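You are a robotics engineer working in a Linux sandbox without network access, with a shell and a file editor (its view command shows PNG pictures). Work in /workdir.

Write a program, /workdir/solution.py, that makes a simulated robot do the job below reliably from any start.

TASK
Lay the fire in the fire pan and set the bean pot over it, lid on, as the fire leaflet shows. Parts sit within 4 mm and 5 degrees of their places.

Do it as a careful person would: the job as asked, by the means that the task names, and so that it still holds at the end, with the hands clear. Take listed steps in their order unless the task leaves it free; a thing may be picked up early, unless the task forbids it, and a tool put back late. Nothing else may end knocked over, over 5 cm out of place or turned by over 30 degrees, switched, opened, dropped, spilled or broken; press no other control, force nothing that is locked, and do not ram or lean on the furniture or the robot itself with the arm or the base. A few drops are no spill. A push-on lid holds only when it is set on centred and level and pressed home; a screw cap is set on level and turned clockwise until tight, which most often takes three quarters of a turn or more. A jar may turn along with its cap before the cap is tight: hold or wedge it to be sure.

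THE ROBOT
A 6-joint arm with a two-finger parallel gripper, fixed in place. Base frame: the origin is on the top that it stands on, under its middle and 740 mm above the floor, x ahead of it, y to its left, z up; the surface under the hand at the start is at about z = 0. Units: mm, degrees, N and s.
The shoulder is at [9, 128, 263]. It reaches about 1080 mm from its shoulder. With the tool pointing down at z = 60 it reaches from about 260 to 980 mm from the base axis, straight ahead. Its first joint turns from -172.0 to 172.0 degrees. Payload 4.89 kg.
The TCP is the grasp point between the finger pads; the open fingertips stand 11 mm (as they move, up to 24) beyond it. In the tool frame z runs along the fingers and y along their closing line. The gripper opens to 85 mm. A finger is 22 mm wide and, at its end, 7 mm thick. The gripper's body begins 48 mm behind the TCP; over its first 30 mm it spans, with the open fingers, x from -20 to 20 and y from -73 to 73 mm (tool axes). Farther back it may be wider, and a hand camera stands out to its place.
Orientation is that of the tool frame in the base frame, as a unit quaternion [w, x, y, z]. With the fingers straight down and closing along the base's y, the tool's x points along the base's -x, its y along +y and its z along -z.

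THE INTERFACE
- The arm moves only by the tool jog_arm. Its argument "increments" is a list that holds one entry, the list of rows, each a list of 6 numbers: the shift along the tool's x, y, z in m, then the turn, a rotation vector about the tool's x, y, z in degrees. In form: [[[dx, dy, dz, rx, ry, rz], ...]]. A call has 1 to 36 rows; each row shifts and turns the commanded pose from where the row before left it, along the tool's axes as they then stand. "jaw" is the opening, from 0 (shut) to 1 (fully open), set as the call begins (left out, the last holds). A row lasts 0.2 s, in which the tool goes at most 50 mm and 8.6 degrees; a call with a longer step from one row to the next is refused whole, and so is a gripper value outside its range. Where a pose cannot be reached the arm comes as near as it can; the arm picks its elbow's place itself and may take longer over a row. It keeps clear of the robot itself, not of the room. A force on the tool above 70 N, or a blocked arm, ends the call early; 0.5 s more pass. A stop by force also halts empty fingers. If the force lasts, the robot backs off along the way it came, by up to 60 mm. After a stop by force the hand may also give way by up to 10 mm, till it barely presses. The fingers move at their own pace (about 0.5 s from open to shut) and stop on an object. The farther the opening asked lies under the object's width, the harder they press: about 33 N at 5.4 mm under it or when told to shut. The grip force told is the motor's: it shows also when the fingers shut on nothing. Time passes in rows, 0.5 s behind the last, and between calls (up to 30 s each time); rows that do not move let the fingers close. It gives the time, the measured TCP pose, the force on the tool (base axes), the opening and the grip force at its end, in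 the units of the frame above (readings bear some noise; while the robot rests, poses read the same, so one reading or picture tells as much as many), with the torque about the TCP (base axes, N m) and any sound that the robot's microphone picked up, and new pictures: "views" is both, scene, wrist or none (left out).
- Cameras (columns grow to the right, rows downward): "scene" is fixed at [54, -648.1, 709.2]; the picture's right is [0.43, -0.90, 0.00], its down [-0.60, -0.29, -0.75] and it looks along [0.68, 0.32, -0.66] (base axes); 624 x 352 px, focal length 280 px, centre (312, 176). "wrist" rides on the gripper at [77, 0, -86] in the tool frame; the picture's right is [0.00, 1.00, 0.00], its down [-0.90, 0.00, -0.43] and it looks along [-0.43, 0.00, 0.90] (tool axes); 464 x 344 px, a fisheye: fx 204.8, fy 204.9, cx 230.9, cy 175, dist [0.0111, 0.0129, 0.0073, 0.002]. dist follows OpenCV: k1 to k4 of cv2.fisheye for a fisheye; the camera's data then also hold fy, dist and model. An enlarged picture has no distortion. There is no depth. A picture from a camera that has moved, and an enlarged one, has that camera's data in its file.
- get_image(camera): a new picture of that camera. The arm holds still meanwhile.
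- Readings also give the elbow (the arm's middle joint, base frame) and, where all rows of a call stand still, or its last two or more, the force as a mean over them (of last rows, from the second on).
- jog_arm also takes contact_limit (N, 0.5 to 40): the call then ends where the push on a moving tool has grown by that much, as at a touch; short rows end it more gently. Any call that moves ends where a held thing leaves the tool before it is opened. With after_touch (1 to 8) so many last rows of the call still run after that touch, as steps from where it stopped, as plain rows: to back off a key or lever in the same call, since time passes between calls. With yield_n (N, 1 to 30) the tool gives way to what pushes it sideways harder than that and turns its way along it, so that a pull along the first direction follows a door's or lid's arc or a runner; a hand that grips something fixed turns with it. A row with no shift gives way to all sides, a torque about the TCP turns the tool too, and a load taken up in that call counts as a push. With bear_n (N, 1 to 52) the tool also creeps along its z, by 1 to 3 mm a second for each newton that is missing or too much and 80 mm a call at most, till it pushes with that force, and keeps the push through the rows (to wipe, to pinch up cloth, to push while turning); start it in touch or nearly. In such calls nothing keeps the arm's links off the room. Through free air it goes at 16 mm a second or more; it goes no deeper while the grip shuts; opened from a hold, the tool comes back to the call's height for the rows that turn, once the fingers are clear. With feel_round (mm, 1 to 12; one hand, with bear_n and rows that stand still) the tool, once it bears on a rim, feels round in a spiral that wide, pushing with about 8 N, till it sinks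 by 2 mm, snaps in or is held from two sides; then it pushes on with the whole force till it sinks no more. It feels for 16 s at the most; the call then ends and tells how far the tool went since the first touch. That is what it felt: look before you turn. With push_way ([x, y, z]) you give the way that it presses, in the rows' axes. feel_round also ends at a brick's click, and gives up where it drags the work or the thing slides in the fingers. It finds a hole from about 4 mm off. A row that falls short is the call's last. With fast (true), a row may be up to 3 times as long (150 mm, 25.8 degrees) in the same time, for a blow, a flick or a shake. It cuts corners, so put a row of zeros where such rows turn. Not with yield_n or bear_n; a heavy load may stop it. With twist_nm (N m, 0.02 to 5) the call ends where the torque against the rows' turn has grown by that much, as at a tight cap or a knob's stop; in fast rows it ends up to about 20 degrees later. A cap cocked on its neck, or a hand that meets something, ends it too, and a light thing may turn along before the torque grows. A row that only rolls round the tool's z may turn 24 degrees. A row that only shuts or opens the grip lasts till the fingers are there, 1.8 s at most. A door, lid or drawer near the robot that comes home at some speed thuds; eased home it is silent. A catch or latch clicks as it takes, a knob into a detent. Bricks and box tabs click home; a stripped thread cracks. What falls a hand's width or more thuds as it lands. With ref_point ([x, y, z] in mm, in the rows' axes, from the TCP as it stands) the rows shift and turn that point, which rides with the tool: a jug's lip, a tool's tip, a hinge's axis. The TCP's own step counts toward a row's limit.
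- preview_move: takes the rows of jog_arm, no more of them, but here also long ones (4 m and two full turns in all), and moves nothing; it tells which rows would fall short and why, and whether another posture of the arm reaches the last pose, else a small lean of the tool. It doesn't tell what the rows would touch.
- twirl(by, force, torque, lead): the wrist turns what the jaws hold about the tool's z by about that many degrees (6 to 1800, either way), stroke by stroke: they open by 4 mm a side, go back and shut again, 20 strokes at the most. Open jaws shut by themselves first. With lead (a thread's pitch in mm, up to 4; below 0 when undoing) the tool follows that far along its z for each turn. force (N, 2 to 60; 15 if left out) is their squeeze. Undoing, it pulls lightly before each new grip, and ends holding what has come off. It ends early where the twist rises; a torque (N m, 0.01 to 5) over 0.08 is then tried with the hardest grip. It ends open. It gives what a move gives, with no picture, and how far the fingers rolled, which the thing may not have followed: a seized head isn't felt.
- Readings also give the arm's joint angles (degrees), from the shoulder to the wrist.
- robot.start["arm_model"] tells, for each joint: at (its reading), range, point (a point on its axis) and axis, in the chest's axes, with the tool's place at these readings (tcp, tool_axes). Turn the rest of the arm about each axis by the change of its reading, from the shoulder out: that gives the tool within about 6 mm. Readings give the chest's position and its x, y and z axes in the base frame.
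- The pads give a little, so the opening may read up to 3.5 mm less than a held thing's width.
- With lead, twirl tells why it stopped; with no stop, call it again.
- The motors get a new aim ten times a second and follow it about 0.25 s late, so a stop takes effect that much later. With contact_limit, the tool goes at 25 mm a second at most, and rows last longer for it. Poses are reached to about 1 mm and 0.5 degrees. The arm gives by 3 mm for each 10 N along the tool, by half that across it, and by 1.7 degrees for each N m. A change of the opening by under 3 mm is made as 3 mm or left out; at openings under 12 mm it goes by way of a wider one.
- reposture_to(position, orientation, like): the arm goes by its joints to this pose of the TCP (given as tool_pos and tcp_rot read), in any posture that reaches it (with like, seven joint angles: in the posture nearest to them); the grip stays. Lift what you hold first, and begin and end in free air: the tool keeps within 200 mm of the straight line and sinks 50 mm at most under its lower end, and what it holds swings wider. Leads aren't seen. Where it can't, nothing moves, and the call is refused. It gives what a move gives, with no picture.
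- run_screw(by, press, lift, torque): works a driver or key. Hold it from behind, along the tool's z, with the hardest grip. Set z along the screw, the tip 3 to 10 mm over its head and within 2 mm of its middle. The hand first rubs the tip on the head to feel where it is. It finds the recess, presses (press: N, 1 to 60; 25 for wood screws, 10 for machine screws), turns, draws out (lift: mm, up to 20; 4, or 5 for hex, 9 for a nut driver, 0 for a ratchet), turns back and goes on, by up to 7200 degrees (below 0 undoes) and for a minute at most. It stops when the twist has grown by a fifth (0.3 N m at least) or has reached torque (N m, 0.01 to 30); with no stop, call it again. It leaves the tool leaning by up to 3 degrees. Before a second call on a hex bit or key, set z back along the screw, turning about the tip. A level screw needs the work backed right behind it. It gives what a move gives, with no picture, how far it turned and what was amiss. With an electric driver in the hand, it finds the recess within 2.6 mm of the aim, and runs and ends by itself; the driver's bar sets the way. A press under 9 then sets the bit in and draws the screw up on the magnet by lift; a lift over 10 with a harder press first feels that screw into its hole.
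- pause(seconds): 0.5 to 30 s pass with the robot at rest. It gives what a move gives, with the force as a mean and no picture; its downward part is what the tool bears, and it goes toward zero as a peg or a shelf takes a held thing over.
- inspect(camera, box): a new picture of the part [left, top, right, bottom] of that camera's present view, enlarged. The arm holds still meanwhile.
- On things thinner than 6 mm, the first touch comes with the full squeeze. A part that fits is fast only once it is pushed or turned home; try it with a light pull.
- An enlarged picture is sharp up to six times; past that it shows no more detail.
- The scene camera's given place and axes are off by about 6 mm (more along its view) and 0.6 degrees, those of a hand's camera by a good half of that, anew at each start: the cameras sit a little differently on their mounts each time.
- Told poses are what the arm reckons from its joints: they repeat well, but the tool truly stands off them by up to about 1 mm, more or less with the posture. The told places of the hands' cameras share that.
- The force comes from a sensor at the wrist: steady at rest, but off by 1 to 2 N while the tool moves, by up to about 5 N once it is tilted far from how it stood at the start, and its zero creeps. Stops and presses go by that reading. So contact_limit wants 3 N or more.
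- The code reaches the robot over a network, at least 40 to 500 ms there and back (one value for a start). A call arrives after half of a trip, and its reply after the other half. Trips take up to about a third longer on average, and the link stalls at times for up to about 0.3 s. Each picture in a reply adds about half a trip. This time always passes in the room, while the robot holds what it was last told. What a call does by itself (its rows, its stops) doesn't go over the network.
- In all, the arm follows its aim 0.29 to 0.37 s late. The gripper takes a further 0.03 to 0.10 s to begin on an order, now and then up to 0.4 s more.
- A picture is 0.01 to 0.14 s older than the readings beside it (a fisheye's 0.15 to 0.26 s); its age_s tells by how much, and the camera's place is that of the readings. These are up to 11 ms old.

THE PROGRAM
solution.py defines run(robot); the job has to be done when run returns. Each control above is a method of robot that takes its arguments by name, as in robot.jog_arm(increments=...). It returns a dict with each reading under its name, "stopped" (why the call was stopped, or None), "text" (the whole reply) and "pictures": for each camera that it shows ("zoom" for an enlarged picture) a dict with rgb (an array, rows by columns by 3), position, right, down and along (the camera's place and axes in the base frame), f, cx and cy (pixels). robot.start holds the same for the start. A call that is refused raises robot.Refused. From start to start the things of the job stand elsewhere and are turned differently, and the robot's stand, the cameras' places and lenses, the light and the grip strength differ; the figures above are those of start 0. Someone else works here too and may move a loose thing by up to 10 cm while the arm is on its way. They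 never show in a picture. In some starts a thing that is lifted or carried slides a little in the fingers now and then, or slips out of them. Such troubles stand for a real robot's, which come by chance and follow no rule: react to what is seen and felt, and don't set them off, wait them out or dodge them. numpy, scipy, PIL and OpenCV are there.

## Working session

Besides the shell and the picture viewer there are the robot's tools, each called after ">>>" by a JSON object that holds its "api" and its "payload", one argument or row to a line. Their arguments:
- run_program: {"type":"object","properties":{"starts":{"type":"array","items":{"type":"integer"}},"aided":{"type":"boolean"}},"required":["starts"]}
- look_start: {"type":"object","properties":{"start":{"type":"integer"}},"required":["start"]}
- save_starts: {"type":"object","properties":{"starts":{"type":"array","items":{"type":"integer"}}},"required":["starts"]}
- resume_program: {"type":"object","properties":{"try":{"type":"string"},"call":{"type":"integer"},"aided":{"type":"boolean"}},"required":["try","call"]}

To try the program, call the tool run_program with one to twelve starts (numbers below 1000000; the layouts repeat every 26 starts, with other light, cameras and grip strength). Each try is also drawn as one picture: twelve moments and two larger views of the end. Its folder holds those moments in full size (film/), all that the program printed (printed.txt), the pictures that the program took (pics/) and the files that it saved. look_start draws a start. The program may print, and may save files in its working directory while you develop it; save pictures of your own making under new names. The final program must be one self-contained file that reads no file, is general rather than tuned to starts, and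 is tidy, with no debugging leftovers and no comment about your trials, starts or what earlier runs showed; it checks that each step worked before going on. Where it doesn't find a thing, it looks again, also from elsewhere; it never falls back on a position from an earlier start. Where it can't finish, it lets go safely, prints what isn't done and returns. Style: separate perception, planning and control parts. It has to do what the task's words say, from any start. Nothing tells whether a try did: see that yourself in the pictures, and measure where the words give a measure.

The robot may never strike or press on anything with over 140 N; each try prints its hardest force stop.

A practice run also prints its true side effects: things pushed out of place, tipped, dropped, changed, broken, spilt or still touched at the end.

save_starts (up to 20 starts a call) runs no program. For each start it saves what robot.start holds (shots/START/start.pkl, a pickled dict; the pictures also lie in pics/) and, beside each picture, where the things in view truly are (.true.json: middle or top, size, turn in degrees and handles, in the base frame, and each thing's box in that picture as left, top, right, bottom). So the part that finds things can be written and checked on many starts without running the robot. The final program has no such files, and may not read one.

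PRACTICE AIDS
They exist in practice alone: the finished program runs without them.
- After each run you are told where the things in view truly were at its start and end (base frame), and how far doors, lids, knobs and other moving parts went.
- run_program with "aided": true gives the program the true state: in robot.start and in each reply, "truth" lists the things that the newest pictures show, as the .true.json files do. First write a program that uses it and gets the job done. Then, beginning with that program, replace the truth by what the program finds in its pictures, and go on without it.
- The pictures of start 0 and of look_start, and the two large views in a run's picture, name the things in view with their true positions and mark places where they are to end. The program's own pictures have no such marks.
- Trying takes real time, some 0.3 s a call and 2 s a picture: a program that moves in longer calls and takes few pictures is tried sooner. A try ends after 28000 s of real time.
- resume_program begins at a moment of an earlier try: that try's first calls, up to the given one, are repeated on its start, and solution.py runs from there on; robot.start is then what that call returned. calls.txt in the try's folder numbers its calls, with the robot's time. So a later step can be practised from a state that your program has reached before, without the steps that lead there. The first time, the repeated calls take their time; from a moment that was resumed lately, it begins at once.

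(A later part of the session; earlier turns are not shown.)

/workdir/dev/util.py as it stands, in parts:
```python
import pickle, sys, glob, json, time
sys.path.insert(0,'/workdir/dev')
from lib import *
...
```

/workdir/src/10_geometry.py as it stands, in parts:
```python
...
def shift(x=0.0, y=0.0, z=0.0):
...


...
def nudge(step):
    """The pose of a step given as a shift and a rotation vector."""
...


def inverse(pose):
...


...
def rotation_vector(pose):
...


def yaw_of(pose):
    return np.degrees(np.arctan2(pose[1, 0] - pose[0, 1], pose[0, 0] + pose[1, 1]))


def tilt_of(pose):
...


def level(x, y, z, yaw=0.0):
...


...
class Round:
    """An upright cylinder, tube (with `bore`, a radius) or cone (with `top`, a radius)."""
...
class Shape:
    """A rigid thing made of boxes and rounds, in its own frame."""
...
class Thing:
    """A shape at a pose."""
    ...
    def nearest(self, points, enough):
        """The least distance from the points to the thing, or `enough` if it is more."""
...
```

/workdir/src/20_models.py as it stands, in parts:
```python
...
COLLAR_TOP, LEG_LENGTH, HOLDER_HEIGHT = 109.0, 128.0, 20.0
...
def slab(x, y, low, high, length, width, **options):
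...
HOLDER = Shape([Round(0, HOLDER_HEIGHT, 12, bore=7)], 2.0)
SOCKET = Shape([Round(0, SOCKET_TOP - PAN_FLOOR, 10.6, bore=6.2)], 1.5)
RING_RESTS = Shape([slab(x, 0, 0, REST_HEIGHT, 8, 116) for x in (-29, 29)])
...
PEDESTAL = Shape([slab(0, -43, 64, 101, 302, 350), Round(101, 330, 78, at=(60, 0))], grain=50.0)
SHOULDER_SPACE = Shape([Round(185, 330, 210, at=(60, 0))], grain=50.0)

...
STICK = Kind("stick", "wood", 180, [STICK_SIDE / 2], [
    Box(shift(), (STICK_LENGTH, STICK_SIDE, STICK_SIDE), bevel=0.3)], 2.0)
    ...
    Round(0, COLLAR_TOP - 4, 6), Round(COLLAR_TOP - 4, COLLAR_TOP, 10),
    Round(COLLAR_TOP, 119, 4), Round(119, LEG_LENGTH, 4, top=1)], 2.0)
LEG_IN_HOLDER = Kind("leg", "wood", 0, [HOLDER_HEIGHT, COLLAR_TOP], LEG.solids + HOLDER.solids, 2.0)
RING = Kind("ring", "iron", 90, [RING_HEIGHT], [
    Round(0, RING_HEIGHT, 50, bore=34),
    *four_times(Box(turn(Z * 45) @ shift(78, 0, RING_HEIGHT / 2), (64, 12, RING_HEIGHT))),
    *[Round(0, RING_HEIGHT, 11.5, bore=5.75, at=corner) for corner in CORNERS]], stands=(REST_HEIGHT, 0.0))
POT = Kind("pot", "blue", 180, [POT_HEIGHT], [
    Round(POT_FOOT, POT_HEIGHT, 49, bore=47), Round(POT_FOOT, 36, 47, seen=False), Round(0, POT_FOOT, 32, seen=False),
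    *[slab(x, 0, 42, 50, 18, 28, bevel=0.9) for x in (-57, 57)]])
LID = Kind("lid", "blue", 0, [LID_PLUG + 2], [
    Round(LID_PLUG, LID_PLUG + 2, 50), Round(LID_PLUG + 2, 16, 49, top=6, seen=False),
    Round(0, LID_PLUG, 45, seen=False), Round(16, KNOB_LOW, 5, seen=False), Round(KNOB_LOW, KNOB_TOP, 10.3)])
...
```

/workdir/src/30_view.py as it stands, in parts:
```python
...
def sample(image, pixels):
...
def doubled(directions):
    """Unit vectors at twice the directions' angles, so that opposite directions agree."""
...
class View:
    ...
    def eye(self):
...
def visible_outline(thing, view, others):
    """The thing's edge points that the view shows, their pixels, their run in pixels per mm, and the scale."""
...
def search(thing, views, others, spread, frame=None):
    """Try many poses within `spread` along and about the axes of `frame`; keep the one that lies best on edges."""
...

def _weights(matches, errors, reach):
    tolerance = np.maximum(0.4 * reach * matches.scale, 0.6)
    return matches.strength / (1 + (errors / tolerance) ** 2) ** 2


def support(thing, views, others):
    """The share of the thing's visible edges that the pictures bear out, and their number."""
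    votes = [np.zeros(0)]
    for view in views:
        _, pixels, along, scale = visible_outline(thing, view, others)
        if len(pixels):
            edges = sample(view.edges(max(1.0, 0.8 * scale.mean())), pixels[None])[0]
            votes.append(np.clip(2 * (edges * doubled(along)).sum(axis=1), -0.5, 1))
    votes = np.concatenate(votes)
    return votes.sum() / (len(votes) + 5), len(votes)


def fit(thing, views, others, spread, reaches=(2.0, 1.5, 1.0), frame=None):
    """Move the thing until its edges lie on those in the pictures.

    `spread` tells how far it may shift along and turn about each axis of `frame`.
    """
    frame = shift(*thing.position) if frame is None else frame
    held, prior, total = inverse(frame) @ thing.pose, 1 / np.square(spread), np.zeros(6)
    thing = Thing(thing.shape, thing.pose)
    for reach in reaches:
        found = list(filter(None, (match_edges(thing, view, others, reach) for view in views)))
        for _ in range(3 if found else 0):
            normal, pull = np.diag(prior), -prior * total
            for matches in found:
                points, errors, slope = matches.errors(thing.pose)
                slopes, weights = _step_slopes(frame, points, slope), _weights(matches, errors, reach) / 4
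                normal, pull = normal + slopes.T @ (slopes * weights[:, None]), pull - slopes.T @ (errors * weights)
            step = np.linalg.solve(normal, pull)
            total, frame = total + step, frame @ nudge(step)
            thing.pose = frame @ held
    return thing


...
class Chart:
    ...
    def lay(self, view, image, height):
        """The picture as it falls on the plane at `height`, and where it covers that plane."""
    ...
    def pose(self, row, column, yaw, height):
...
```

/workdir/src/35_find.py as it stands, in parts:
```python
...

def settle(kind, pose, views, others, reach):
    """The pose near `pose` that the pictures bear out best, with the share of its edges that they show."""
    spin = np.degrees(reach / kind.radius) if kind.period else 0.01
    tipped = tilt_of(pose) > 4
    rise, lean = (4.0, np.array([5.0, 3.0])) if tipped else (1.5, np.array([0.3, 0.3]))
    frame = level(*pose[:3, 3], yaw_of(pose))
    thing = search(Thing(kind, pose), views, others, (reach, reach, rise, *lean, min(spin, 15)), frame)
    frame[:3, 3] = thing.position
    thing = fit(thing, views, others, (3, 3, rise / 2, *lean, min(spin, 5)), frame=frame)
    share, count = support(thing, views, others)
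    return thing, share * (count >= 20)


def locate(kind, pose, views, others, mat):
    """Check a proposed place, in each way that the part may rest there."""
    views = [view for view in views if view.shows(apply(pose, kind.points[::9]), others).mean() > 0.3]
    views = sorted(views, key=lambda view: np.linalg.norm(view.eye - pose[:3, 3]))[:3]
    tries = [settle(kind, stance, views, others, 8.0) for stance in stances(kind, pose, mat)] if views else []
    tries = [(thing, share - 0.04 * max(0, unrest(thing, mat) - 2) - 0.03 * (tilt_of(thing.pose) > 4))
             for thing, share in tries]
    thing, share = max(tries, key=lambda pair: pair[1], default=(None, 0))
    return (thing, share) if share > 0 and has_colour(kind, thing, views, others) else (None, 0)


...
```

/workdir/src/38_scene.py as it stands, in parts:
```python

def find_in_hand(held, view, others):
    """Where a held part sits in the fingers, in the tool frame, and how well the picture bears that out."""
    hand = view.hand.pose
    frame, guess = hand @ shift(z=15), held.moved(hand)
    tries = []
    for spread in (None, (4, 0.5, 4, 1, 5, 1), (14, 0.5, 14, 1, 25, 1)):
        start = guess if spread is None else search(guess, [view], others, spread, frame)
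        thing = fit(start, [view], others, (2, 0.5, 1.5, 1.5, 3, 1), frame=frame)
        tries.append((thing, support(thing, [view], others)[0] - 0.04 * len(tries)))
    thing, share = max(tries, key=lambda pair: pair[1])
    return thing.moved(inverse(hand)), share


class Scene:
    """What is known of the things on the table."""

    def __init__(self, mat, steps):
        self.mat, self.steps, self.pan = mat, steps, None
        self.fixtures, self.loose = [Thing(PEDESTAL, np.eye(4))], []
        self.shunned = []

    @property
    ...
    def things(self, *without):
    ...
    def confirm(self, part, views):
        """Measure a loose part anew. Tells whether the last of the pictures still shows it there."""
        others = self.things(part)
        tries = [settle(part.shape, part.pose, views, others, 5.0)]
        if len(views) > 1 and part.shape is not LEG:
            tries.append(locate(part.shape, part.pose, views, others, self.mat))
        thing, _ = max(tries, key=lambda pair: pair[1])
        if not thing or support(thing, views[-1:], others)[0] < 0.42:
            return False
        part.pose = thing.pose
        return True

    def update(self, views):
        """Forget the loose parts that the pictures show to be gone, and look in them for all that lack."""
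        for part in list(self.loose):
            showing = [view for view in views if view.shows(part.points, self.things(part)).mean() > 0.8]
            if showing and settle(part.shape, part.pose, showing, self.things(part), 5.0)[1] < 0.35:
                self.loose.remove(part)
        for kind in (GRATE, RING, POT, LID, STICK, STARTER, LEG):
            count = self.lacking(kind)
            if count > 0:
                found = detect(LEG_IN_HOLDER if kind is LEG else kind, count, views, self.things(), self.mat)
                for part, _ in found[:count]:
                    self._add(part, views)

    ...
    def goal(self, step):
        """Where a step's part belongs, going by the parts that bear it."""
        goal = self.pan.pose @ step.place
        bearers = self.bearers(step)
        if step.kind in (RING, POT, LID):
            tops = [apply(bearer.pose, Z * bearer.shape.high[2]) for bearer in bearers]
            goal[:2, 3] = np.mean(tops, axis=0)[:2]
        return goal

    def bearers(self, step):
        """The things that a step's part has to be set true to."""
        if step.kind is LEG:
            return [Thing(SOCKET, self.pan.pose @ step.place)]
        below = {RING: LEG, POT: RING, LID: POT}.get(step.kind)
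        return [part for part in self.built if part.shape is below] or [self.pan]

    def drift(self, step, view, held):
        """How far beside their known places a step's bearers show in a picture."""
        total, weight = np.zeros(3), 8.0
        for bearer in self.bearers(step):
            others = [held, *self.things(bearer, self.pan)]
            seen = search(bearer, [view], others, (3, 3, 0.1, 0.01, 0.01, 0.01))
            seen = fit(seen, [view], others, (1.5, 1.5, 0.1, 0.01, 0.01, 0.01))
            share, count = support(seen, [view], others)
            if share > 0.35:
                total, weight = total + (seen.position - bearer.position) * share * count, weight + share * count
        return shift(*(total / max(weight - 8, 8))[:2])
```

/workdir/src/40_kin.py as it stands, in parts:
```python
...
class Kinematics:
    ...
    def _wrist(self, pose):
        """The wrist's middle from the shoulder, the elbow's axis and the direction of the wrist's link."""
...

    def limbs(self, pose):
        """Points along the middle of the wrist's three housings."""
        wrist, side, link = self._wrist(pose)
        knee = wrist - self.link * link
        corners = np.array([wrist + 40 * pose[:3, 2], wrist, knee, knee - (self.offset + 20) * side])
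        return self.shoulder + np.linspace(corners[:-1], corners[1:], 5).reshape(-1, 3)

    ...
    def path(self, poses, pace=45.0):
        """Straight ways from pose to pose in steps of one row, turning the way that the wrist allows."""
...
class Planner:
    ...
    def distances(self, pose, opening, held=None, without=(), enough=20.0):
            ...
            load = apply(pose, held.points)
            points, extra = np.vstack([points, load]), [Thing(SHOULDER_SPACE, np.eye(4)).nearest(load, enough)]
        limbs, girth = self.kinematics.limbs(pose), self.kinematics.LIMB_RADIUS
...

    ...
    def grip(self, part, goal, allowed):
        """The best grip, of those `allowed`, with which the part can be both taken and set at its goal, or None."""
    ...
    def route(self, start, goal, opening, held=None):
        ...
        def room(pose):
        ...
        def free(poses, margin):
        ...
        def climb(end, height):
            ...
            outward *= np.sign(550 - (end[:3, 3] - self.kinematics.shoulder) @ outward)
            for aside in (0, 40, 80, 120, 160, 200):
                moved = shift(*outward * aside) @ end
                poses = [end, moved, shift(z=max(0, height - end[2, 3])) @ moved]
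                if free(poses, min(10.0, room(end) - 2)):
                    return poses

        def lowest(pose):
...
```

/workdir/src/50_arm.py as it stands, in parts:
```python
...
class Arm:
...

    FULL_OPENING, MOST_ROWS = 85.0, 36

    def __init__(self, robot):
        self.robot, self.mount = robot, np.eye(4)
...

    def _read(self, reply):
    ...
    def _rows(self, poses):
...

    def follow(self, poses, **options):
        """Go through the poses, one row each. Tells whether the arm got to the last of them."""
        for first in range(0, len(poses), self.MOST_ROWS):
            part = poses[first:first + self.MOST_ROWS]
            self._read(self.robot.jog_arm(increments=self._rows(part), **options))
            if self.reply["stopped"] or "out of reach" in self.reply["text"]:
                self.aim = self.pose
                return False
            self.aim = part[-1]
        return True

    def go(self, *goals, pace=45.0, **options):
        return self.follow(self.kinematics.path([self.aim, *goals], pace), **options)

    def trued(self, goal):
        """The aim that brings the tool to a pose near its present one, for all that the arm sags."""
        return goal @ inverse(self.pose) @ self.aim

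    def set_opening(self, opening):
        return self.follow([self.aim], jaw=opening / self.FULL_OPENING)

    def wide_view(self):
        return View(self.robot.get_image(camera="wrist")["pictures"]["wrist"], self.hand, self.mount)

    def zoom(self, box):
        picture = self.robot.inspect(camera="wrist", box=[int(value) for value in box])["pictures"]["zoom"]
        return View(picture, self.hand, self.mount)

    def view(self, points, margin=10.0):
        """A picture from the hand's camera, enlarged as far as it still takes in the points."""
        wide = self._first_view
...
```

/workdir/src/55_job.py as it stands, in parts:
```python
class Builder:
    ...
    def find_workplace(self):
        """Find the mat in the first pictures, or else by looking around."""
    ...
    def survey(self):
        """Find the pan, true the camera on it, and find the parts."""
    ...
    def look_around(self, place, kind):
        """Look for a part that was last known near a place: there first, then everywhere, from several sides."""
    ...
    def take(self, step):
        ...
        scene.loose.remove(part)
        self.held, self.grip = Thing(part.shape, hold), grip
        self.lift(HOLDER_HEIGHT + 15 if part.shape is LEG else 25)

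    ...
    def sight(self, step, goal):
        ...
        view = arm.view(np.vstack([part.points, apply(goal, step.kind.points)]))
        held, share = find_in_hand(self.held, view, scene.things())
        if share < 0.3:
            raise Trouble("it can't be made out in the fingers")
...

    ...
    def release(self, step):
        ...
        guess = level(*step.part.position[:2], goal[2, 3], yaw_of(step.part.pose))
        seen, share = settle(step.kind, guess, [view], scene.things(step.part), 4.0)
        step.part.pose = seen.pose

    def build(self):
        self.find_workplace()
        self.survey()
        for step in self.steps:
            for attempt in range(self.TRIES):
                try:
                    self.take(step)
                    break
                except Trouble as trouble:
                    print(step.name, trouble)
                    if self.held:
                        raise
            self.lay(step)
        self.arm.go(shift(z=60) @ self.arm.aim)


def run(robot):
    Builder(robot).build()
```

```bash
cd /workdir; cat runs/015_start3/printed.txt
```

```text
[[ -1.    0.    0.  467.9]
 [  0.    1.    0.   34. ]
 [  0.    0.   -1.  306.6]
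 [  0.    0.    0.    1. ]]
go             t=2.3 err [-0.4  0.  -0.5] rot [0.   0.23 0.  ] z=59.5 F=[-0.2  0.3  0.3]
time_s: 2.3
tool_pos: [699.6, -60.0, 59.5]
tcp_rot: [-0.002, 0.0, 1.0, 0.0]
contact_force: [-0.2, 0.3, 0.3]
moment: [-0.05, -0.02, 0.01]
grip_width: 17.2
grasp_force: 0.1
joint angles: [-17.4, 38.9, 0.0, 99.1, 137.9, 90.0, -17.4]
elbow: [317.0, -72.9, 593.9]
joints allow a turn about the tool's z of: [190.0, -150.0]
chest position: [-0.0, -0.1, 263.0]
chest axes: [[1.0, -0.0001, 0.0], [0.0001, 1.0, 0.0], [0.0, 0.0, 1.0]]
['stopped', 'text', 'time_s', 'tool_pos', 'tcp_rot', 'contact_force', 'moment', 'grip_width', 'grasp_force', 'joint angles', 'elbow', "joints allow a turn about the tool's z of", 'chest position', 'chest axes', 'pictures']
still          t=3.2 err [-0.2  0.  -0.5] rot [0. 0. 0.] z=59.5 F=[-0.42  0.21  0.11]
still3         t=4.5 err [-0.2  0.  -0.5] rot [0. 0. 0.] z=59.5 F=[-0.46  0.22  0.09]
x0.3           t=5.5 err [-0.5  0.  -0.5] rot [0. 0. 0.] z=59.5 F=[-0.4  0.6  0.1]
x0.3           t=6.5 err [ 0.  -0.7 -0.3] rot [0. 0. 0.] z=59.7 F=[-0.4  0.1 -0.2]
x0.3           t=7.4 err [-0.3 -0.7 -0.3] rot [0. 0. 0.] z=59.7 F=[-0.1  0.4  0.1]
x0.5           t=8.3 err [-0.2  0.2 -0.5] rot [0. 0. 0.] z=59.5 F=[ 0.1 -0.4  0.1]
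x1             t=9.3 err [-0.4 -0.5 -0.7] rot [0. 0. 0.] z=59.3 F=[-0.1  0.2 -0.1]
x-0.3          t=10.2 err [-0.1 -0.5 -0.6] rot [0. 0. 0.] z=59.4 F=[ 0.3 -0.1  0.1]
x-0.5          t=11.1 err [ 0.4 -0.5 -0.6] rot [0. 0. 0.] z=59.4 F=[0.  0.3 0.1]
x-1            t=12.1 err [-0.1 -0.7 -0.3] rot [0. 0. 0.] z=59.7 F=[ 0.2  0.5 -0.2]
x-2            t=13.0 err [-0.5 -0.2  0.5] rot [0. 0. 0.] z=60.5 F=[0.9 0.8 0.2]
x2             t=13.9 err [ 0.  -0.5  0.2] rot [0. 0. 0.] z=60.2 F=[ 0.1  0.1 -0.4]
y0.3           t=14.8 err [ 0.  -0.9  0.3] rot [0. 0. 0.] z=60.3 F=[ 0.6  0.4 -0.5]
y0.3           t=15.8 err [-0.2  0.1  0.4] rot [0. 0. 0.] z=60.4 F=[0.6 0.3 0.2]
y0.5           t=16.7 err [-0.2 -0.3  0.4] rot [0. 0. 0.] z=60.4 F=[0.5 0.3 0.1]
y1             t=17.6 err [ 0.3 -0.3  0.4] rot [0. 0. 0.] z=60.4 F=[ 0.9  0.2 -0.2]
y-0.3          t=18.6 err [0.3 0.  0.4] rot [0. 0. 0.] z=60.4 F=[ 0.4 -0.1  0.1]
y-0.5          t=19.5 err [ 0.  -0.7  0.2] rot [0. 0. 0.] z=60.2 F=[ 0.4  0.3 -0.2]
y-1            t=20.4 err [ 0.1 -0.9  0.6] rot [0. 0. 0.] z=60.6 F=[ 0.2 -0.6 -0.2]
y-2            t=21.4 err [ 0.3 -0.2  0.5] rot [0. 0. 0.] z=60.5 F=[0.  0.  0.3]
y2             t=22.3 err [ 0.2 -0.8  0.3] rot [0. 0. 0.] z=60.3 F=[ 0.  -0.3  0.2]
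z-10           t=23.4 err [-0.2 -0.7  0.3] rot [0. 0. 0.] z=50.3 F=[ 0.6 -0.2  0.1]
z-5            t=24.3 err [-0.3 -0.9  0.4] rot [0. 0. 0.] z=45.4 F=[0.3 0.1 0.3]
z5             t=25.3 err [-0.5 -0.7 -0.4] rot [0. 0. 0.] z=49.6 F=[ 0.3  0.3 -0.2]
z10            t=26.4 err [-0.4 -0.7  0.2] rot [0. 0. 0.] z=60.2 F=[ 0.3  0.3 -1. ]
far            t=27.9 err [-0.4 -0.8 -0.6] rot [ 0.   -0.23  0.  ] z=159.4 F=[ 0.9  0.7 -0.2]
back           t=29.4 err [ 0.1 -0.7 -0.8] rot [0.   0.23 0.  ] z=59.2 F=[ 0.3 -0.4 -0.2]
far            t=31.1 err [ 0.  -0.5  0.1] rot [-0.11 -0.11  0.  ] z=160.1 F=[ 0.6 -0.5 -0.5]
back           t=32.6 err [ 0.4 -1.1 -0.5] rot [0.11 0.23 0.  ] z=59.5 F=[-0.1  0.2 -0.9]
far            t=34.7 err [-0.6 -0.5 -0.2] rot [-0.11  0.    0.  ] z=159.8 F=[0.9 0.4 0.1]
back           t=36.8 err [ 0.1 -0.7  0. ] rot [ 0.11  0.   -0.11] z=60.0 F=[0.4 0.1 0. ]
low            t=37.7 err [-0.1 -0.8  0.2] rot [0. 0. 0.] z=46.2 F=[ 0.1 -0.3 -0.2]
touch          t=40.2 err [ -0.1   0.  -23.9] rot [0. 0. 0.] z=36.1 F=[-0.3 -0.4  0.8]
time_s: 40.2
tool_pos: [699.9, -60.0, 36.1]
tcp_rot: [0.0, 0.0, 1.0, 0.0]
contact_force: [-0.3, -0.4, 0.8]
moment: [0.09, -0.01, -0.01]
grip_width: 17.2
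grasp_force: 0.1
joint angles: [-17.4, 41.4, 0.0, 99.4, 140.8, 90.0, -17.4]
elbow: [330.0, -77.1, 582.0]
joints allow a turn about the tool's z of: [190.0, -150.0]
chest position: [-0.0, -0.1, 263.0]
chest axes: [[1.0, 0.0, 0.0], [0.0, 1.0, 0.0], [0.0, 0.0, 1.0]]
stopped in row 9: the force on the tool changed by as much as was asked; the commanded pose now lies on the row's line, as far along as the tool got
still          t=41.5 err [-0.1  0.   0. ] rot [0. 0. 0.] z=36.1 F=[-0.11 -0.33  0.43]
back           t=42.5 err [ 0.1 -0.2 -0.1] rot [ 0.   -0.11  0.  ] z=59.9 F=[ 0.2  0.5 -0.4]
low            t=43.4 err [-0.2 -0.1  0.4] rot [0. 0. 0.] z=46.4 F=[ 0.3 -0.2  0.1]
touch          t=46.6 err [  0.1  -0.3 -23.9] rot [0. 0. 0.] z=36.1 F=[-0.3 -0.1 -0.1]
time_s: 46.6
tool_pos: [700.1, -60.3, 36.1]
tcp_rot: [0.0, 0.0, 1.0, 0.0]
contact_force: [-0.3, -0.1, -0.1]
moment: [0.01, 0.03, 0.0]
grip_width: 17.2
grasp_force: 0.1
joint angles: [-17.4, 41.4, 0.0, 99.4, 140.8, 90.0, -17.4]
elbow: [330.0, -76.8, 582.1]
joints allow a turn about the tool's z of: [190.0, -150.0]
chest position: [-0.0, -0.1, 263.0]
chest axes: [[1.0, 0.0, 0.0], [0.0, 1.0, 0.0], [0.0, 0.0, 1.0]]
stopped in row 13: the force on the tool changed by as much as was asked; the commanded pose now lies on the row's line, as far along as the tool got
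still          t=48.0 err [ 0.1 -0.3  0. ] rot [0. 0. 0.] z=36.1 F=[-0.38 -0.13 -0.13]
back           t=48.9 err [ 0.2 -0.3  0.1] rot [ 0.   -0.11  0.  ] z=60.1 F=[ 0.8 -0.1 -1.3]
low            t=49.8 err [ 0.1 -0.3  0. ] rot [0. 0. 0.] z=46.0 F=[ 0.  -0.2  0. ]
touch          t=51.5 err [  0.   -0.4 -23.7] rot [0. 0. 0.] z=36.3 F=[-0.3  0.1  1.2]
time_s: 51.5
tool_pos: [700.0, -60.4, 36.3]
tcp_rot: [0.0, 0.0, 1.0, 0.0]
contact_force: [-0.3, 0.1, 1.2]
moment: [-0.02, 0.0, 0.03]
grip_width: 17.2
grasp_force: 0.1
joint angles: [-17.4, 41.4, 0.0, 99.4, 140.8, 90.0, -17.4]
elbow: [330.1, -77.0, 582.1]
joints allow a turn about the tool's z of: [190.0, -150.0]
chest position: [-0.0, -0.1, 263.0]
chest axes: [[1.0, 0.0, 0.0], [0.0, 1.0, 0.0], [0.0, 0.0, 1.0]]
stopped in row 5: the force on the tool changed by as much as was asked; the commanded pose now lies on the row's line, as far along as the tool got
still          t=52.9 err [ 0.  -0.4  0. ] rot [0. 0. 0.] z=36.3 F=[-0.21  0.12  0.68]
back           t=53.8 err [-0.1 -0.4 -0.1] rot [ 0.   -0.11  0.  ] z=59.9 F=[ 0.6  0.4 -0.7]
low            t=54.7 err [ 0.1 -0.4 -0.5] rot [0. 0. 0.] z=39.5 F=[0.2 0.4 0.2]
bear           t=56.5 err [  0.4  -0.4 -24.1] rot [0. 0. 0.] z=35.9 F=[-0.14 -0.12  2.34]
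time_s: 56.5
tool_pos: [700.4, -60.4, 35.9]
tcp_rot: [0.0, 0.0, 1.0, 0.0]
contact_force: [-0.5, 0.2, 4.3]
mean force: [-0.14, -0.12, 2.34]
moment: [0.01, 0.22, 0.0]
grip_width: 17.2
grasp_force: 0.1
joint angles: [-17.4, 41.4, 0.0, 99.4, 140.8, 90.0, -17.4]
elbow: [330.0, -77.0, 582.3]
joints allow a turn about the tool's z of: [190.0, -150.0]
chest position: [-0.0, -0.1, 263.0]
chest axes: [[1.0, 0.0, 0.0001], [0.0, 1.0, 0.0], [-0.0001, 0.0, 1.0]]
back           t=57.4 err [ 0.3 -0.4 -1.6] rot [0. 0. 0.] z=58.4 F=[ 0.9 -0.3 -0.5]
['stopped', 'text', '3.65 times; it has an f, cx and cy of its own', 'pictures'] 3.65 times; it has an f, cx and cy of its own {'position': array([623.2, -61.3, 144. ]), 'right': array([ 0.,  1., -0.]), 'down': array([ 0.9 , -0.  ,  0.43]), 'along': array([ 0.43, -0.  , -0.9 ]), 'f': 746.7, 'cx': 578.0, 'cy': 344.7, 'age_s': 0.186}
```

```bash
cd /workdir/runs/014_start3; python -c "
import cv2,numpy as np
a=cv2.imread('d069_hand_leg.jpg')[20:220,260:460]; b=cv2.imread('d070_laid_leg.jpg')[110:310,260:460]; c=cv2.imread('d055_laid_leg.jpg')[370:620,240:490]; d=cv2.imread('d072_look_ring.jpg')[60:190,90:220]
cv2.imwrite('/tmp/a.jpg',np.hstack([cv2.resize(x,(400,400),interpolation=cv2.INTER_CUBIC) for x in (a,b,c,d)]))"
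```

```text
(no output)
```

View /tmp/a.jpg

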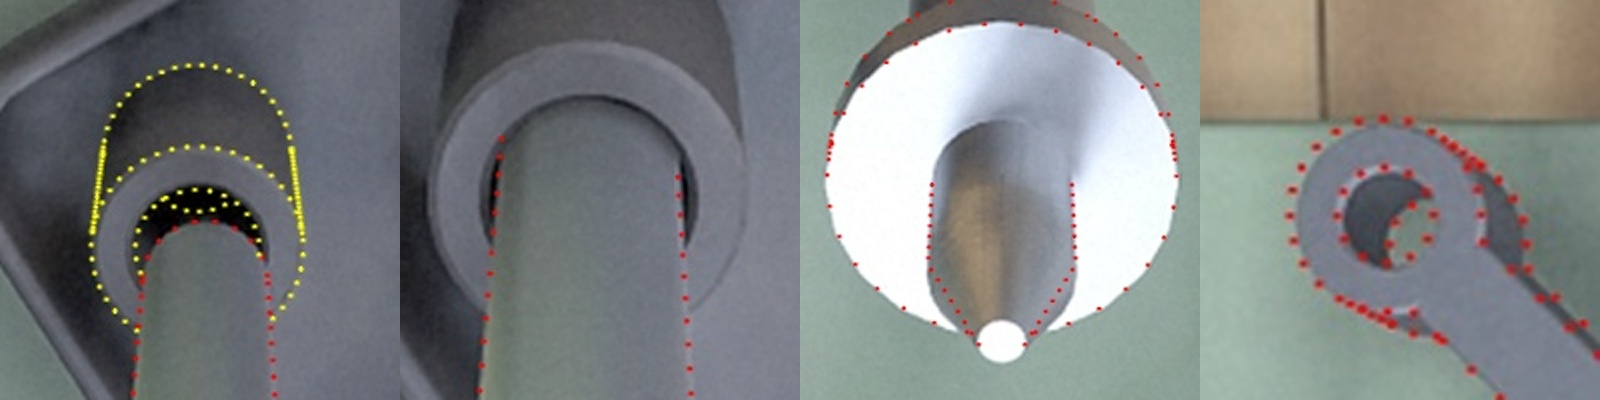

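```bash
cd /workdir; cat > /tmp/ed.py <<'EOF'
import sys
def rep(path, old, new, count=1):
    s = open('/workdir/'+path).read()
    assert s.count(old) >= 1, (path, old)
    assert count != 1 or s.count(old) == 1, ('many', path, old)
    open('/workdir/'+path, 'w').write(s.replace(old, new))
def between(path, start, end, new):
    s = open('/workdir/'+path).read()
    assert s.count(start) == 1, (path, start, s.count(start))
    i = s.index(start); j = len(s) if end is None else s.index(end, i + 1)
    open('/workdir/'+path, 'w').write(s[:i] + new + s[j:])
EOF
cp /tmp/ed.py dev/ed.py; git init -q . 2>/dev/null; printf 'runs\nshots\nstart0\n*.pkl\n__pycache__\n' > .gitignore; git add src dev >/dev/null 2>&1; git -c user.name=x -c user.email=x@x commit -qm draft 2>&1 | tail -1
cat > /tmp/e1.py <<'EOF'
import sys; sys.path.insert(0,'/workdir/dev')
from ed import *
m='src/20_models.py'
rep(m,'10.6, bore=6.2','10.4, bore=7.2',2)
rep(m,'Round(COLLAR_TOP, 119, 4), Round(119, LEG_LENGTH, 4, top=1)','Round(COLLAR_TOP, 121, 4), Round(121, LEG_LENGTH, 4, top=1.3)')
rep(m,'11.5, bore=5.75','11.1, bore=5.4')
rep(m,'SHOULDER_SPACE = Shape([Round(185, 330, 210, at=(60, 0))], grain=50.0)','UPPER_ARM = Shape([slab(0, 70, -66, 400, 132, 272)], grain=50.0)')
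g='src/10_geometry.py'
rep(g,'''def yaw_of(pose):''','''def step_of(pose):
    """The shift and the rotation vector of a pose."""
    return np.r_[pose[:3, 3], rotation_vector(pose)]


def yaw_of(pose):''')
v='src/30_view.py'
rep(v,'''    tolerance = np.maximum(0.4 * reach * matches.scale, 0.6)
    return matches.strength / (1 + (errors / tolerance) ** 2) ** 2''','''    """How much each match counts; the model itself is no truer than a fraction of a mm."""
    tolerance = np.maximum(0.4 * reach * matches.scale, 0.6)
    return matches.strength / (1 + (errors / tolerance) ** 2) ** 2 / (2.5 + 1.5 * matches.scale ** 2)''')
rep(v,'_weights(matches, errors, reach) / 4','_weights(matches, errors, reach)',2)
between(v,'def support(','def fit(','''def support(thing, views, others, ends=False):
    """The share of the thing's visible edges that the pictures bear out, and their number.

    With `ends`, only the edges at the two ends of its x count.
    """
    votes = [np.zeros(0)]
    for view in views:
        points, pixels, along, scale = visible_outline(thing, view, others)
        if len(pixels):
            edges = sample(view.edges(max(1.0, 0.8 * scale.mean())), pixels[None])[0]
            counted = abs(points[:, 0]) >= ends * (thing.shape.high[0] - 0.6)
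            votes.append(np.clip(2 * (edges * doubled(along)).sum(axis=1), -0.5, 1)[counted])
    votes = np.concatenate(votes)
    return votes.sum() / (len(votes) + 5), len(votes)


''')
f='src/35_find.py'
between(f,'def settle(','def locate(','''def merit(thing, views, others):
    """How well the pictures bear out a pose. A stick could slide along its long edges, so its ends count extra."""
    share, count = support(thing, views, others)
    if thing.shape is STICK:
        share = 0.7 * share + 0.3 * support(thing, views, others, ends=True)[0]
    return share * (count >= 20)


def settle(kind, pose, views, others, reach, known=False):
    """The pose near `pose` that the pictures bear out best, with its merit. A `known` pose is given up less easily."""
    spin = np.degrees(reach / kind.radius) if kind.period else 0.01
    tipped = tilt_of(pose) > 4
    rise, lean = (4.0, np.array([5.0, 3.0])) if tipped else (1.5, np.array([0.3, 0.3]))
    frame, guess = level(*pose[:3, 3], yaw_of(pose)), Thing(kind, pose)
    tries = []
    for start in [guess] * known + [search(guess, views, others, (reach, reach, rise, *lean, min(spin, 15)), frame)]:
        frame[:3, 3] = start.position
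        thing = fit(start, views, others, (3, 3, rise / 2, *lean, min(spin, 5)), frame=frame)
        tries.append((thing, merit(thing, views, others) - 0.02 * len(tries)))
    return max(tries, key=lambda pair: pair[1])


''')
s='src/38_scene.py'
between(s,'def find_in_hand(','class Scene','''def find_in_hand(held, view, others):
    """Where a held part sits in the fingers, in the tool frame, and how well the picture bears that out.

    Most often it sits as it was taken; else it has slid or turned between the pads.
    """
    hand = view.hand.pose
    frame, guess = hand @ shift(z=15), held.moved(hand)
    tries = []
    for spread in (None, (4, 0.5, 4, 1, 5, 1), (14, 0.5, 14, 1, 25, 1)):
        start = guess if spread is None else search(guess, [view], others, spread, frame)
        slack = (0.8, 0.5, 0.6, 0.4, 0.5, 0.4) if spread is None else (2, 0.5, 1.5, 1, 2, 0.6)
        thing = fit(start, [view], others, slack, frame=frame)
        tries.append((thing, merit(thing, [view], others) - 0.04 * len(tries)))
    thing, share = max(tries, key=lambda pair: pair[1])
    return thing.moved(inverse(hand)), share


''')
rep(s,"tries = [settle(part.shape, part.pose, views, others, 5.0)]","tries = [settle(part.shape, part.pose, views, others, 5.0, known=True)]")
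rep(s,"""        if not thing or support(thing, views[-1:], others)[0] < 0.42:
            return False
""","""        if not thing or merit(thing, views[-1:], others) < 0.42:
            return False
        if part.shape is STICK and support(thing, views[-1:], others, ends=True)[0] < 0.25:
            return False
""")
rep(s,"settle(part.shape, part.pose, showing, self.things(part), 5.0)[1] < 0.35","settle(part.shape, part.pose, showing, self.things(part), 5.0, known=True)[1] < 0.4")
rep(s,"""        return [part for part in self.built if part.shape is below] or [self.pan]""","""        return [part for part in self.built if part.shape is below]""")
rep(s,"""        if step.kind in (RING, POT, LID):
            tops""","""        if bearers:
            tops""")
rep(s,"""            seen = search(bearer, [view], others, (3, 3, 0.1, 0.01, 0.01, 0.01))
""","""            seen = search(bearer, [view], others, (2.5, 2.5, 0.1, 0.01, 0.01, 0.01))
""")
rep(s,"if share > 0.35:","if share > 0.5:")
k='src/40_kin.py'
rep(k,'''    def limbs(self, pose):''','''    def upper_arm(self, pose):
        side = self._wrist(pose)[1]
        return Thing(UPPER_ARM, level(*self.shoulder, np.degrees(np.arctan2(-side[0], side[1]))))

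    def limbs(self, pose):''')
rep(k,"[Thing(SHOULDER_SPACE, np.eye(4)).nearest(load, enough)]","[self.kinematics.upper_arm(pose).nearest(load, enough)]")
rep(k,"""            for aside in (0, 40, 80, 120, 160, 200):
                moved = shift(*outward * aside) @ end
                poses = [end, moved, shift(z=max(0, height - end[2, 3])) @ moved]
                if free(poses, min(10.0, room(end) - 2)):
                    return poses
""","""            rise = max(0, height - end[2, 3])
            for aside, first in [(0, 0), *itertools.product((40, 80, 120, 160, 200), (0.5, 0))]:
                poses = [shift(*outward * across + Z * rise * up) @ end
                         for across, up in ((0, 0), (0, first), (aside, first), (aside, 1))]
                if free(poses[-1:], 18.0) and free(poses, min(10.0, room(end) - 2)):
                    return poses
""")
a='src/50_arm.py'
between(a,'    def follow(','    def set_opening(','''    def follow(self, poses, **options):
        """Go through the poses, one row each. Tells whether the arm got to the last of them."""
        for first in range(0, len(poses), self.MOST_ROWS):
            part = poses[first:first + self.MOST_ROWS]
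            self._read(self.robot.jog_arm(increments=self._rows(part), **options))
            if self.reply["stopped"] or "out of reach" in self.reply["text"]:
                self.aim = self._stopping_point([self.aim, *part])
                return False
            self.aim = part[-1]
        return True

    def _stopping_point(self, poses):
        """The pose on the way through `poses` at which the arm has stopped, or its own if it has left that way."""
        best = (2.5, self.pose)
        for a, b in zip(poses, poses[1:]):
            whole, done = step_of(inverse(a) @ b), step_of(inverse(a) @ self.pose)
            done_of_row = whole * np.clip(whole @ done / max(whole @ whole, 1e-9), 0, 1)
            if np.linalg.norm(done - done_of_row) < best[0]:
                best = np.linalg.norm(done - done_of_row), a @ nudge(done_of_row)
        return best[1]

    def go(self, *goals, pace=45.0, **options):
        return self.follow(self.kinematics.path([self.aim, *goals], pace), **options)

    def trued(self, goal):
        """The aim that brings the tool to a pose near its present one, for all that the arm sags."""
        error = step_of(inverse(self.aim) @ self.pose)
        return goal @ inverse(nudge(error - np.clip(error, -self.STICTION, self.STICTION)))

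''')
rep(a,"    FULL_OPENING, MOST_ROWS = 85.0, 36\n","    FULL_OPENING, MOST_ROWS = 85.0, 36\n    STICTION = np.repeat([0.5, 0.25], 3)\n")
j='src/55_job.py'
rep(j,"""        held, share = find_in_hand(self.held, view, scene.things())
""","""        held, share = find_in_hand(self.taken, view, scene.things())
""")
rep(j,"""        self.held, self.grip = Thing(part.shape, hold), grip
""","""        self.held = self.taken = Thing(part.shape, hold)
        self.grip = grip
""")
rep(j,"scene.things(step.part), 4.0)","scene.things(step.part), 4.0, known=True)")
between(j,'    def build(self):','def run(','''    def build(self):
        self.find_workplace()
        self.survey()
        for step in self.steps:
            for attempt in range(self.TRIES):
                try:
                    self.take(step)
                    self.lay(step)
                    break
                except Trouble as trouble:
                    print("TROUBLE", step.name, trouble)
                    if self.held and self.arm.opening < self.grip.width - 2.5:
                        place, self.held = self.held.moved(self.arm.pose).position, None
                        self.arm.go(shift(z=40) @ self.arm.aim)
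                        self.look_around(place, step.kind)
                    if self.held:
                        raise
            else:
                return
        self.arm.go(shift(z=60) @ self.arm.aim)


''')
EOF
python /tmp/e1.py; sed -i "s/^def _follow.*/&\n    if not r and 'force on the tool changed' not in arm.reply['text']: print('    REPLY', arm.reply['text'].split('chest axes')[-1][60:500])/" dev/debug.py; sh dev/mk.sh; grep -n "def _follow" -A4 dev/debug.py
```

```text
bash: line 152: git: command not found
24:def _follow(r, arm, poses, **o):
25-    if not r and 'force on the tool changed' not in arm.reply['text']: print('    REPLY', arm.reply['text'].split('chest axes')[-1][60:500])
26-    e = inverse(poses[-1]) @ arm.pose
27-    if o or not r: print(f"    jog {len(poses)} {o} ok={r} t={arm.reply.get('time_s')} at {arm.pose[:3,3]} err {arm.pose[:3,3]-poses[-1][:3,3]} {rotation_vector(e)} w={arm.opening} F={arm.force} M={arm.reply.get('moment')} {arm.reply['stopped'] or ''}" + (' TEXT '+arm.reply['text'][:400] if not r and not arm.reply['stopped'] else '') + (' SOUND '+str(arm.reply['sound']) if arm.reply.get('sound') else ''))
28-_wrap(Arm, 'follow', _follow)
```

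>>> {"api": "run_program", "payload": {
  "starts": [3]
}}

```text
start 3: the program ran to its end; ended at 470 s after 323 calls; force stops 0; side effects: none; picture: runs/016_start3/film.png
truly, at the start (base frame, mm): fire grate middle [800.0, 143.0, 18.0], turned 0.0 degrees; fire starter middle [367.0, -79.0, 27.0], turned 130.0 degrees; kindling stick middle [476.0, -37.0, 21.0], turned -180.0 degrees; kindling stick middle [513.0, -103.0, 21.0], turned -22.0 degrees; kindling stick middle [790.0, 10.0, 21.0], turned 0.0 degrees; kindling stick middle [790.0, -39.0, 21.0], turned 0.0 degrees; kindling stick middle [790.0, -88.0, 21.0], turned 0.0 degrees; kindling stick middle [947.0, 10.0, 21.0], turned 0.0 degrees; kindling stick middle [947.0, -39.0, 21.0], turned 0.0 degrees; kindling stick middle [947.0, -88.0, 21.0], turned 0.0 degrees; steel leg middle [430.0, 33.0, 76.0], turned 0.0 degrees; steel leg middle [430.0, 88.0, 76.0], turned 0.0 degrees; steel leg middle [430.0, 143.0, 76.0], turned 0.0 degrees; steel leg middle [430.0, 198.0, 76.0], turned 0.0 degrees; pot ring middle [280.0, 123.0, 25.0], turned 0.0 degrees; blue bean pot middle [950.0, 133.0, 40.0], turned 0.0 degrees
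truly, at the end (base frame, mm): fire grate middle [596.0, 113.0, 22.0], turned 0.0 degrees; kindling stick middle [596.0, 153.0, 36.0], turned 179.0 degrees; kindling stick middle [556.0, 114.0, 54.0], turned -90.0 degrees; kindling stick middle [596.0, 73.0, 36.0], turned -1.0 degrees; kindling stick middle [637.0, 113.0, 54.0], turned 90.0 degrees; kindling stick middle [595.0, 73.0, 72.0], turned -1.0 degrees; kindling stick middle [596.0, 153.0, 72.0], turned -2.0 degrees; kindling stick middle [635.0, 113.0, 90.0], turned 91.0 degrees; kindling stick middle [555.0, 112.0, 90.0], turned 90.0 degrees; steel leg middle [678.0, 196.0, 80.0], turned 0.0 degrees; steel leg middle [512.0, 196.0, 80.0], turned 0.0 degrees; steel leg middle [512.0, 30.0, 80.0], turned -30.0 degrees; pot ring middle [595.0, 112.0, 130.0], turned 0.0 degrees; blue bean pot middle [598.0, 110.0, 162.0], turned 89.0 degrees; blue pot lid middle [597.0, 110.0, 202.0], turned 30.0 degrees; fire pan middle [595.0, 113.0, 30.0], turned 0.0 degrees
[0.39 1.68 1.61] M=[0.53, -0.07, 0.03] 
  inhand pot share 0.73 shift [-0.26 -0.4   7.96] rot [ 0.19  0.7  -0.27] world [595.62 111.51 148.3 ] yaw -179.6 tilt 0.5
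  [80] drift [-0.33  1.51]
  inhand pot share 0.75 shift [ 0.13 -0.39  7.92] rot [ 0.13  1.01 -0.18] world [593.96 111.07 141.89] yaw 179.8 tilt 1.0
  [81] drift [-0.59  1.33]
    jog 9 {'contact_limit': 4.0} ok=False t=443.2 at [636.   86.7 201. ] err [-0.02 -0.51  7.18] [ 0.01 -0.21  0.1 ] w=4.4 F=[ 0.6 -0.2 -2.6] M=[-0.02, 0.0, -0.01] stopped in row 7: the force on the tool changed by as much as was asked; the commanded pose now lies on the row's line, as far along as the tool got
    jog 1 {'jaw': 0.2} ok=True t=444.3 at [636.   86.7 201.1] err [-0.02 -0.5   0.1 ] [-0.04 -0.15  0.1 ] w=16.8 F=[ 0.43 -0.21 -0.3 ] M=[0.09, 0.09, -0.02] 
  [82] LAID the bean pot off [ 0.84 -1.29  2.4 ] yaw -1.4 tilt 0.2
== the lid t=445.8 cpu=49: [264.85 -55.08  11.19] yaw 0.0 tilt 0.2 grip at [ 7.02 -4.05 44.47] lean 30 open 41 joints [338.82 147.66 -12.  ]
    jog 12 {'jaw': 0.4823529411764706} ok=True t=450.3 at [ 307.8 -191.3  121.9] err [-0.41 -0.21 -0.26] [ 0.1  -0.25  0.22] w=40.7 F=[ 1.7  0.2 -0.5] M=[0.02, 0.27, 0.12] 
  [83] confirm lid True [266.09 -55.    12.93] yaw 0.0 tilt 0.2 sup [0.94]
  [84] confirm lid True [265.87 -55.24  13.31] yaw 0.0 tilt 0.1 sup [0.94, 0.96]
    jog 10 {'contact_limit': 6.0} ok=True t=455.1 at [273.4 -59.5  57.8] err [ 0.17 -0.59 -0.09] [0.04 0.23 0.08] w=40.7 F=[ 2.3 -0.2 -1. ] M=[0.09, 0.35, 0.12] 
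    jog 1 {'jaw': 0.0} ok=True t=456.2 at [273.4 -59.5  57.9] err [ 0.17 -0.59  0.01] [ 0.02 -0.39  0.01] w=21.6 F=[ 2.25 -0.11 -0.66] M=[0.1, 0.36, 0.12] 
  inhand lid share 0.91 shift [ 0.87 -0.51  0.15] rot [0.16 0.11 0.09] world [595.7  110.47 207.1 ] yaw 29.8 tilt 0.4
  [85] drift [ 1.1  -1.84]
  inhand lid share 0.92 shift [ 0.97 -0.69  0.16] rot [0.19 0.14 0.1 ] world [597.31 108.9  192.1 ] yaw 30.3 tilt 0.2
  [86] drift [ 1.03 -1.77]
    jog 9 {'contact_limit': 4.0} ok=False t=466.1 at [606.7 109.8 229. ] err [-0.16  0.01 11.48] [ 0.22 -0.18 -0.2 ] w=21.6 F=[ 1.7 -0.5  0.2] M=[0.05, 0.19, 0.02] stopped in row 3: the force on the tool changed by as much as was asked; the commanded pose now lies on the row's line, as far along as the tool got
    jog 1 {'jaw': 0.4823529411764706} ok=True t=467.3 at [606.7 109.8 229. ] err [-0.16  0.01 -0.  ] [ 0.22 -0.18 -0.2 ] w=40.7 F=[ 1.36 -0.19 -0.03] M=[0.0, 0.17, 0.06] 
  [87] LAID the lid off [ 3.23 -4.8   1.77] yaw 0.0 tilt 0.2
```

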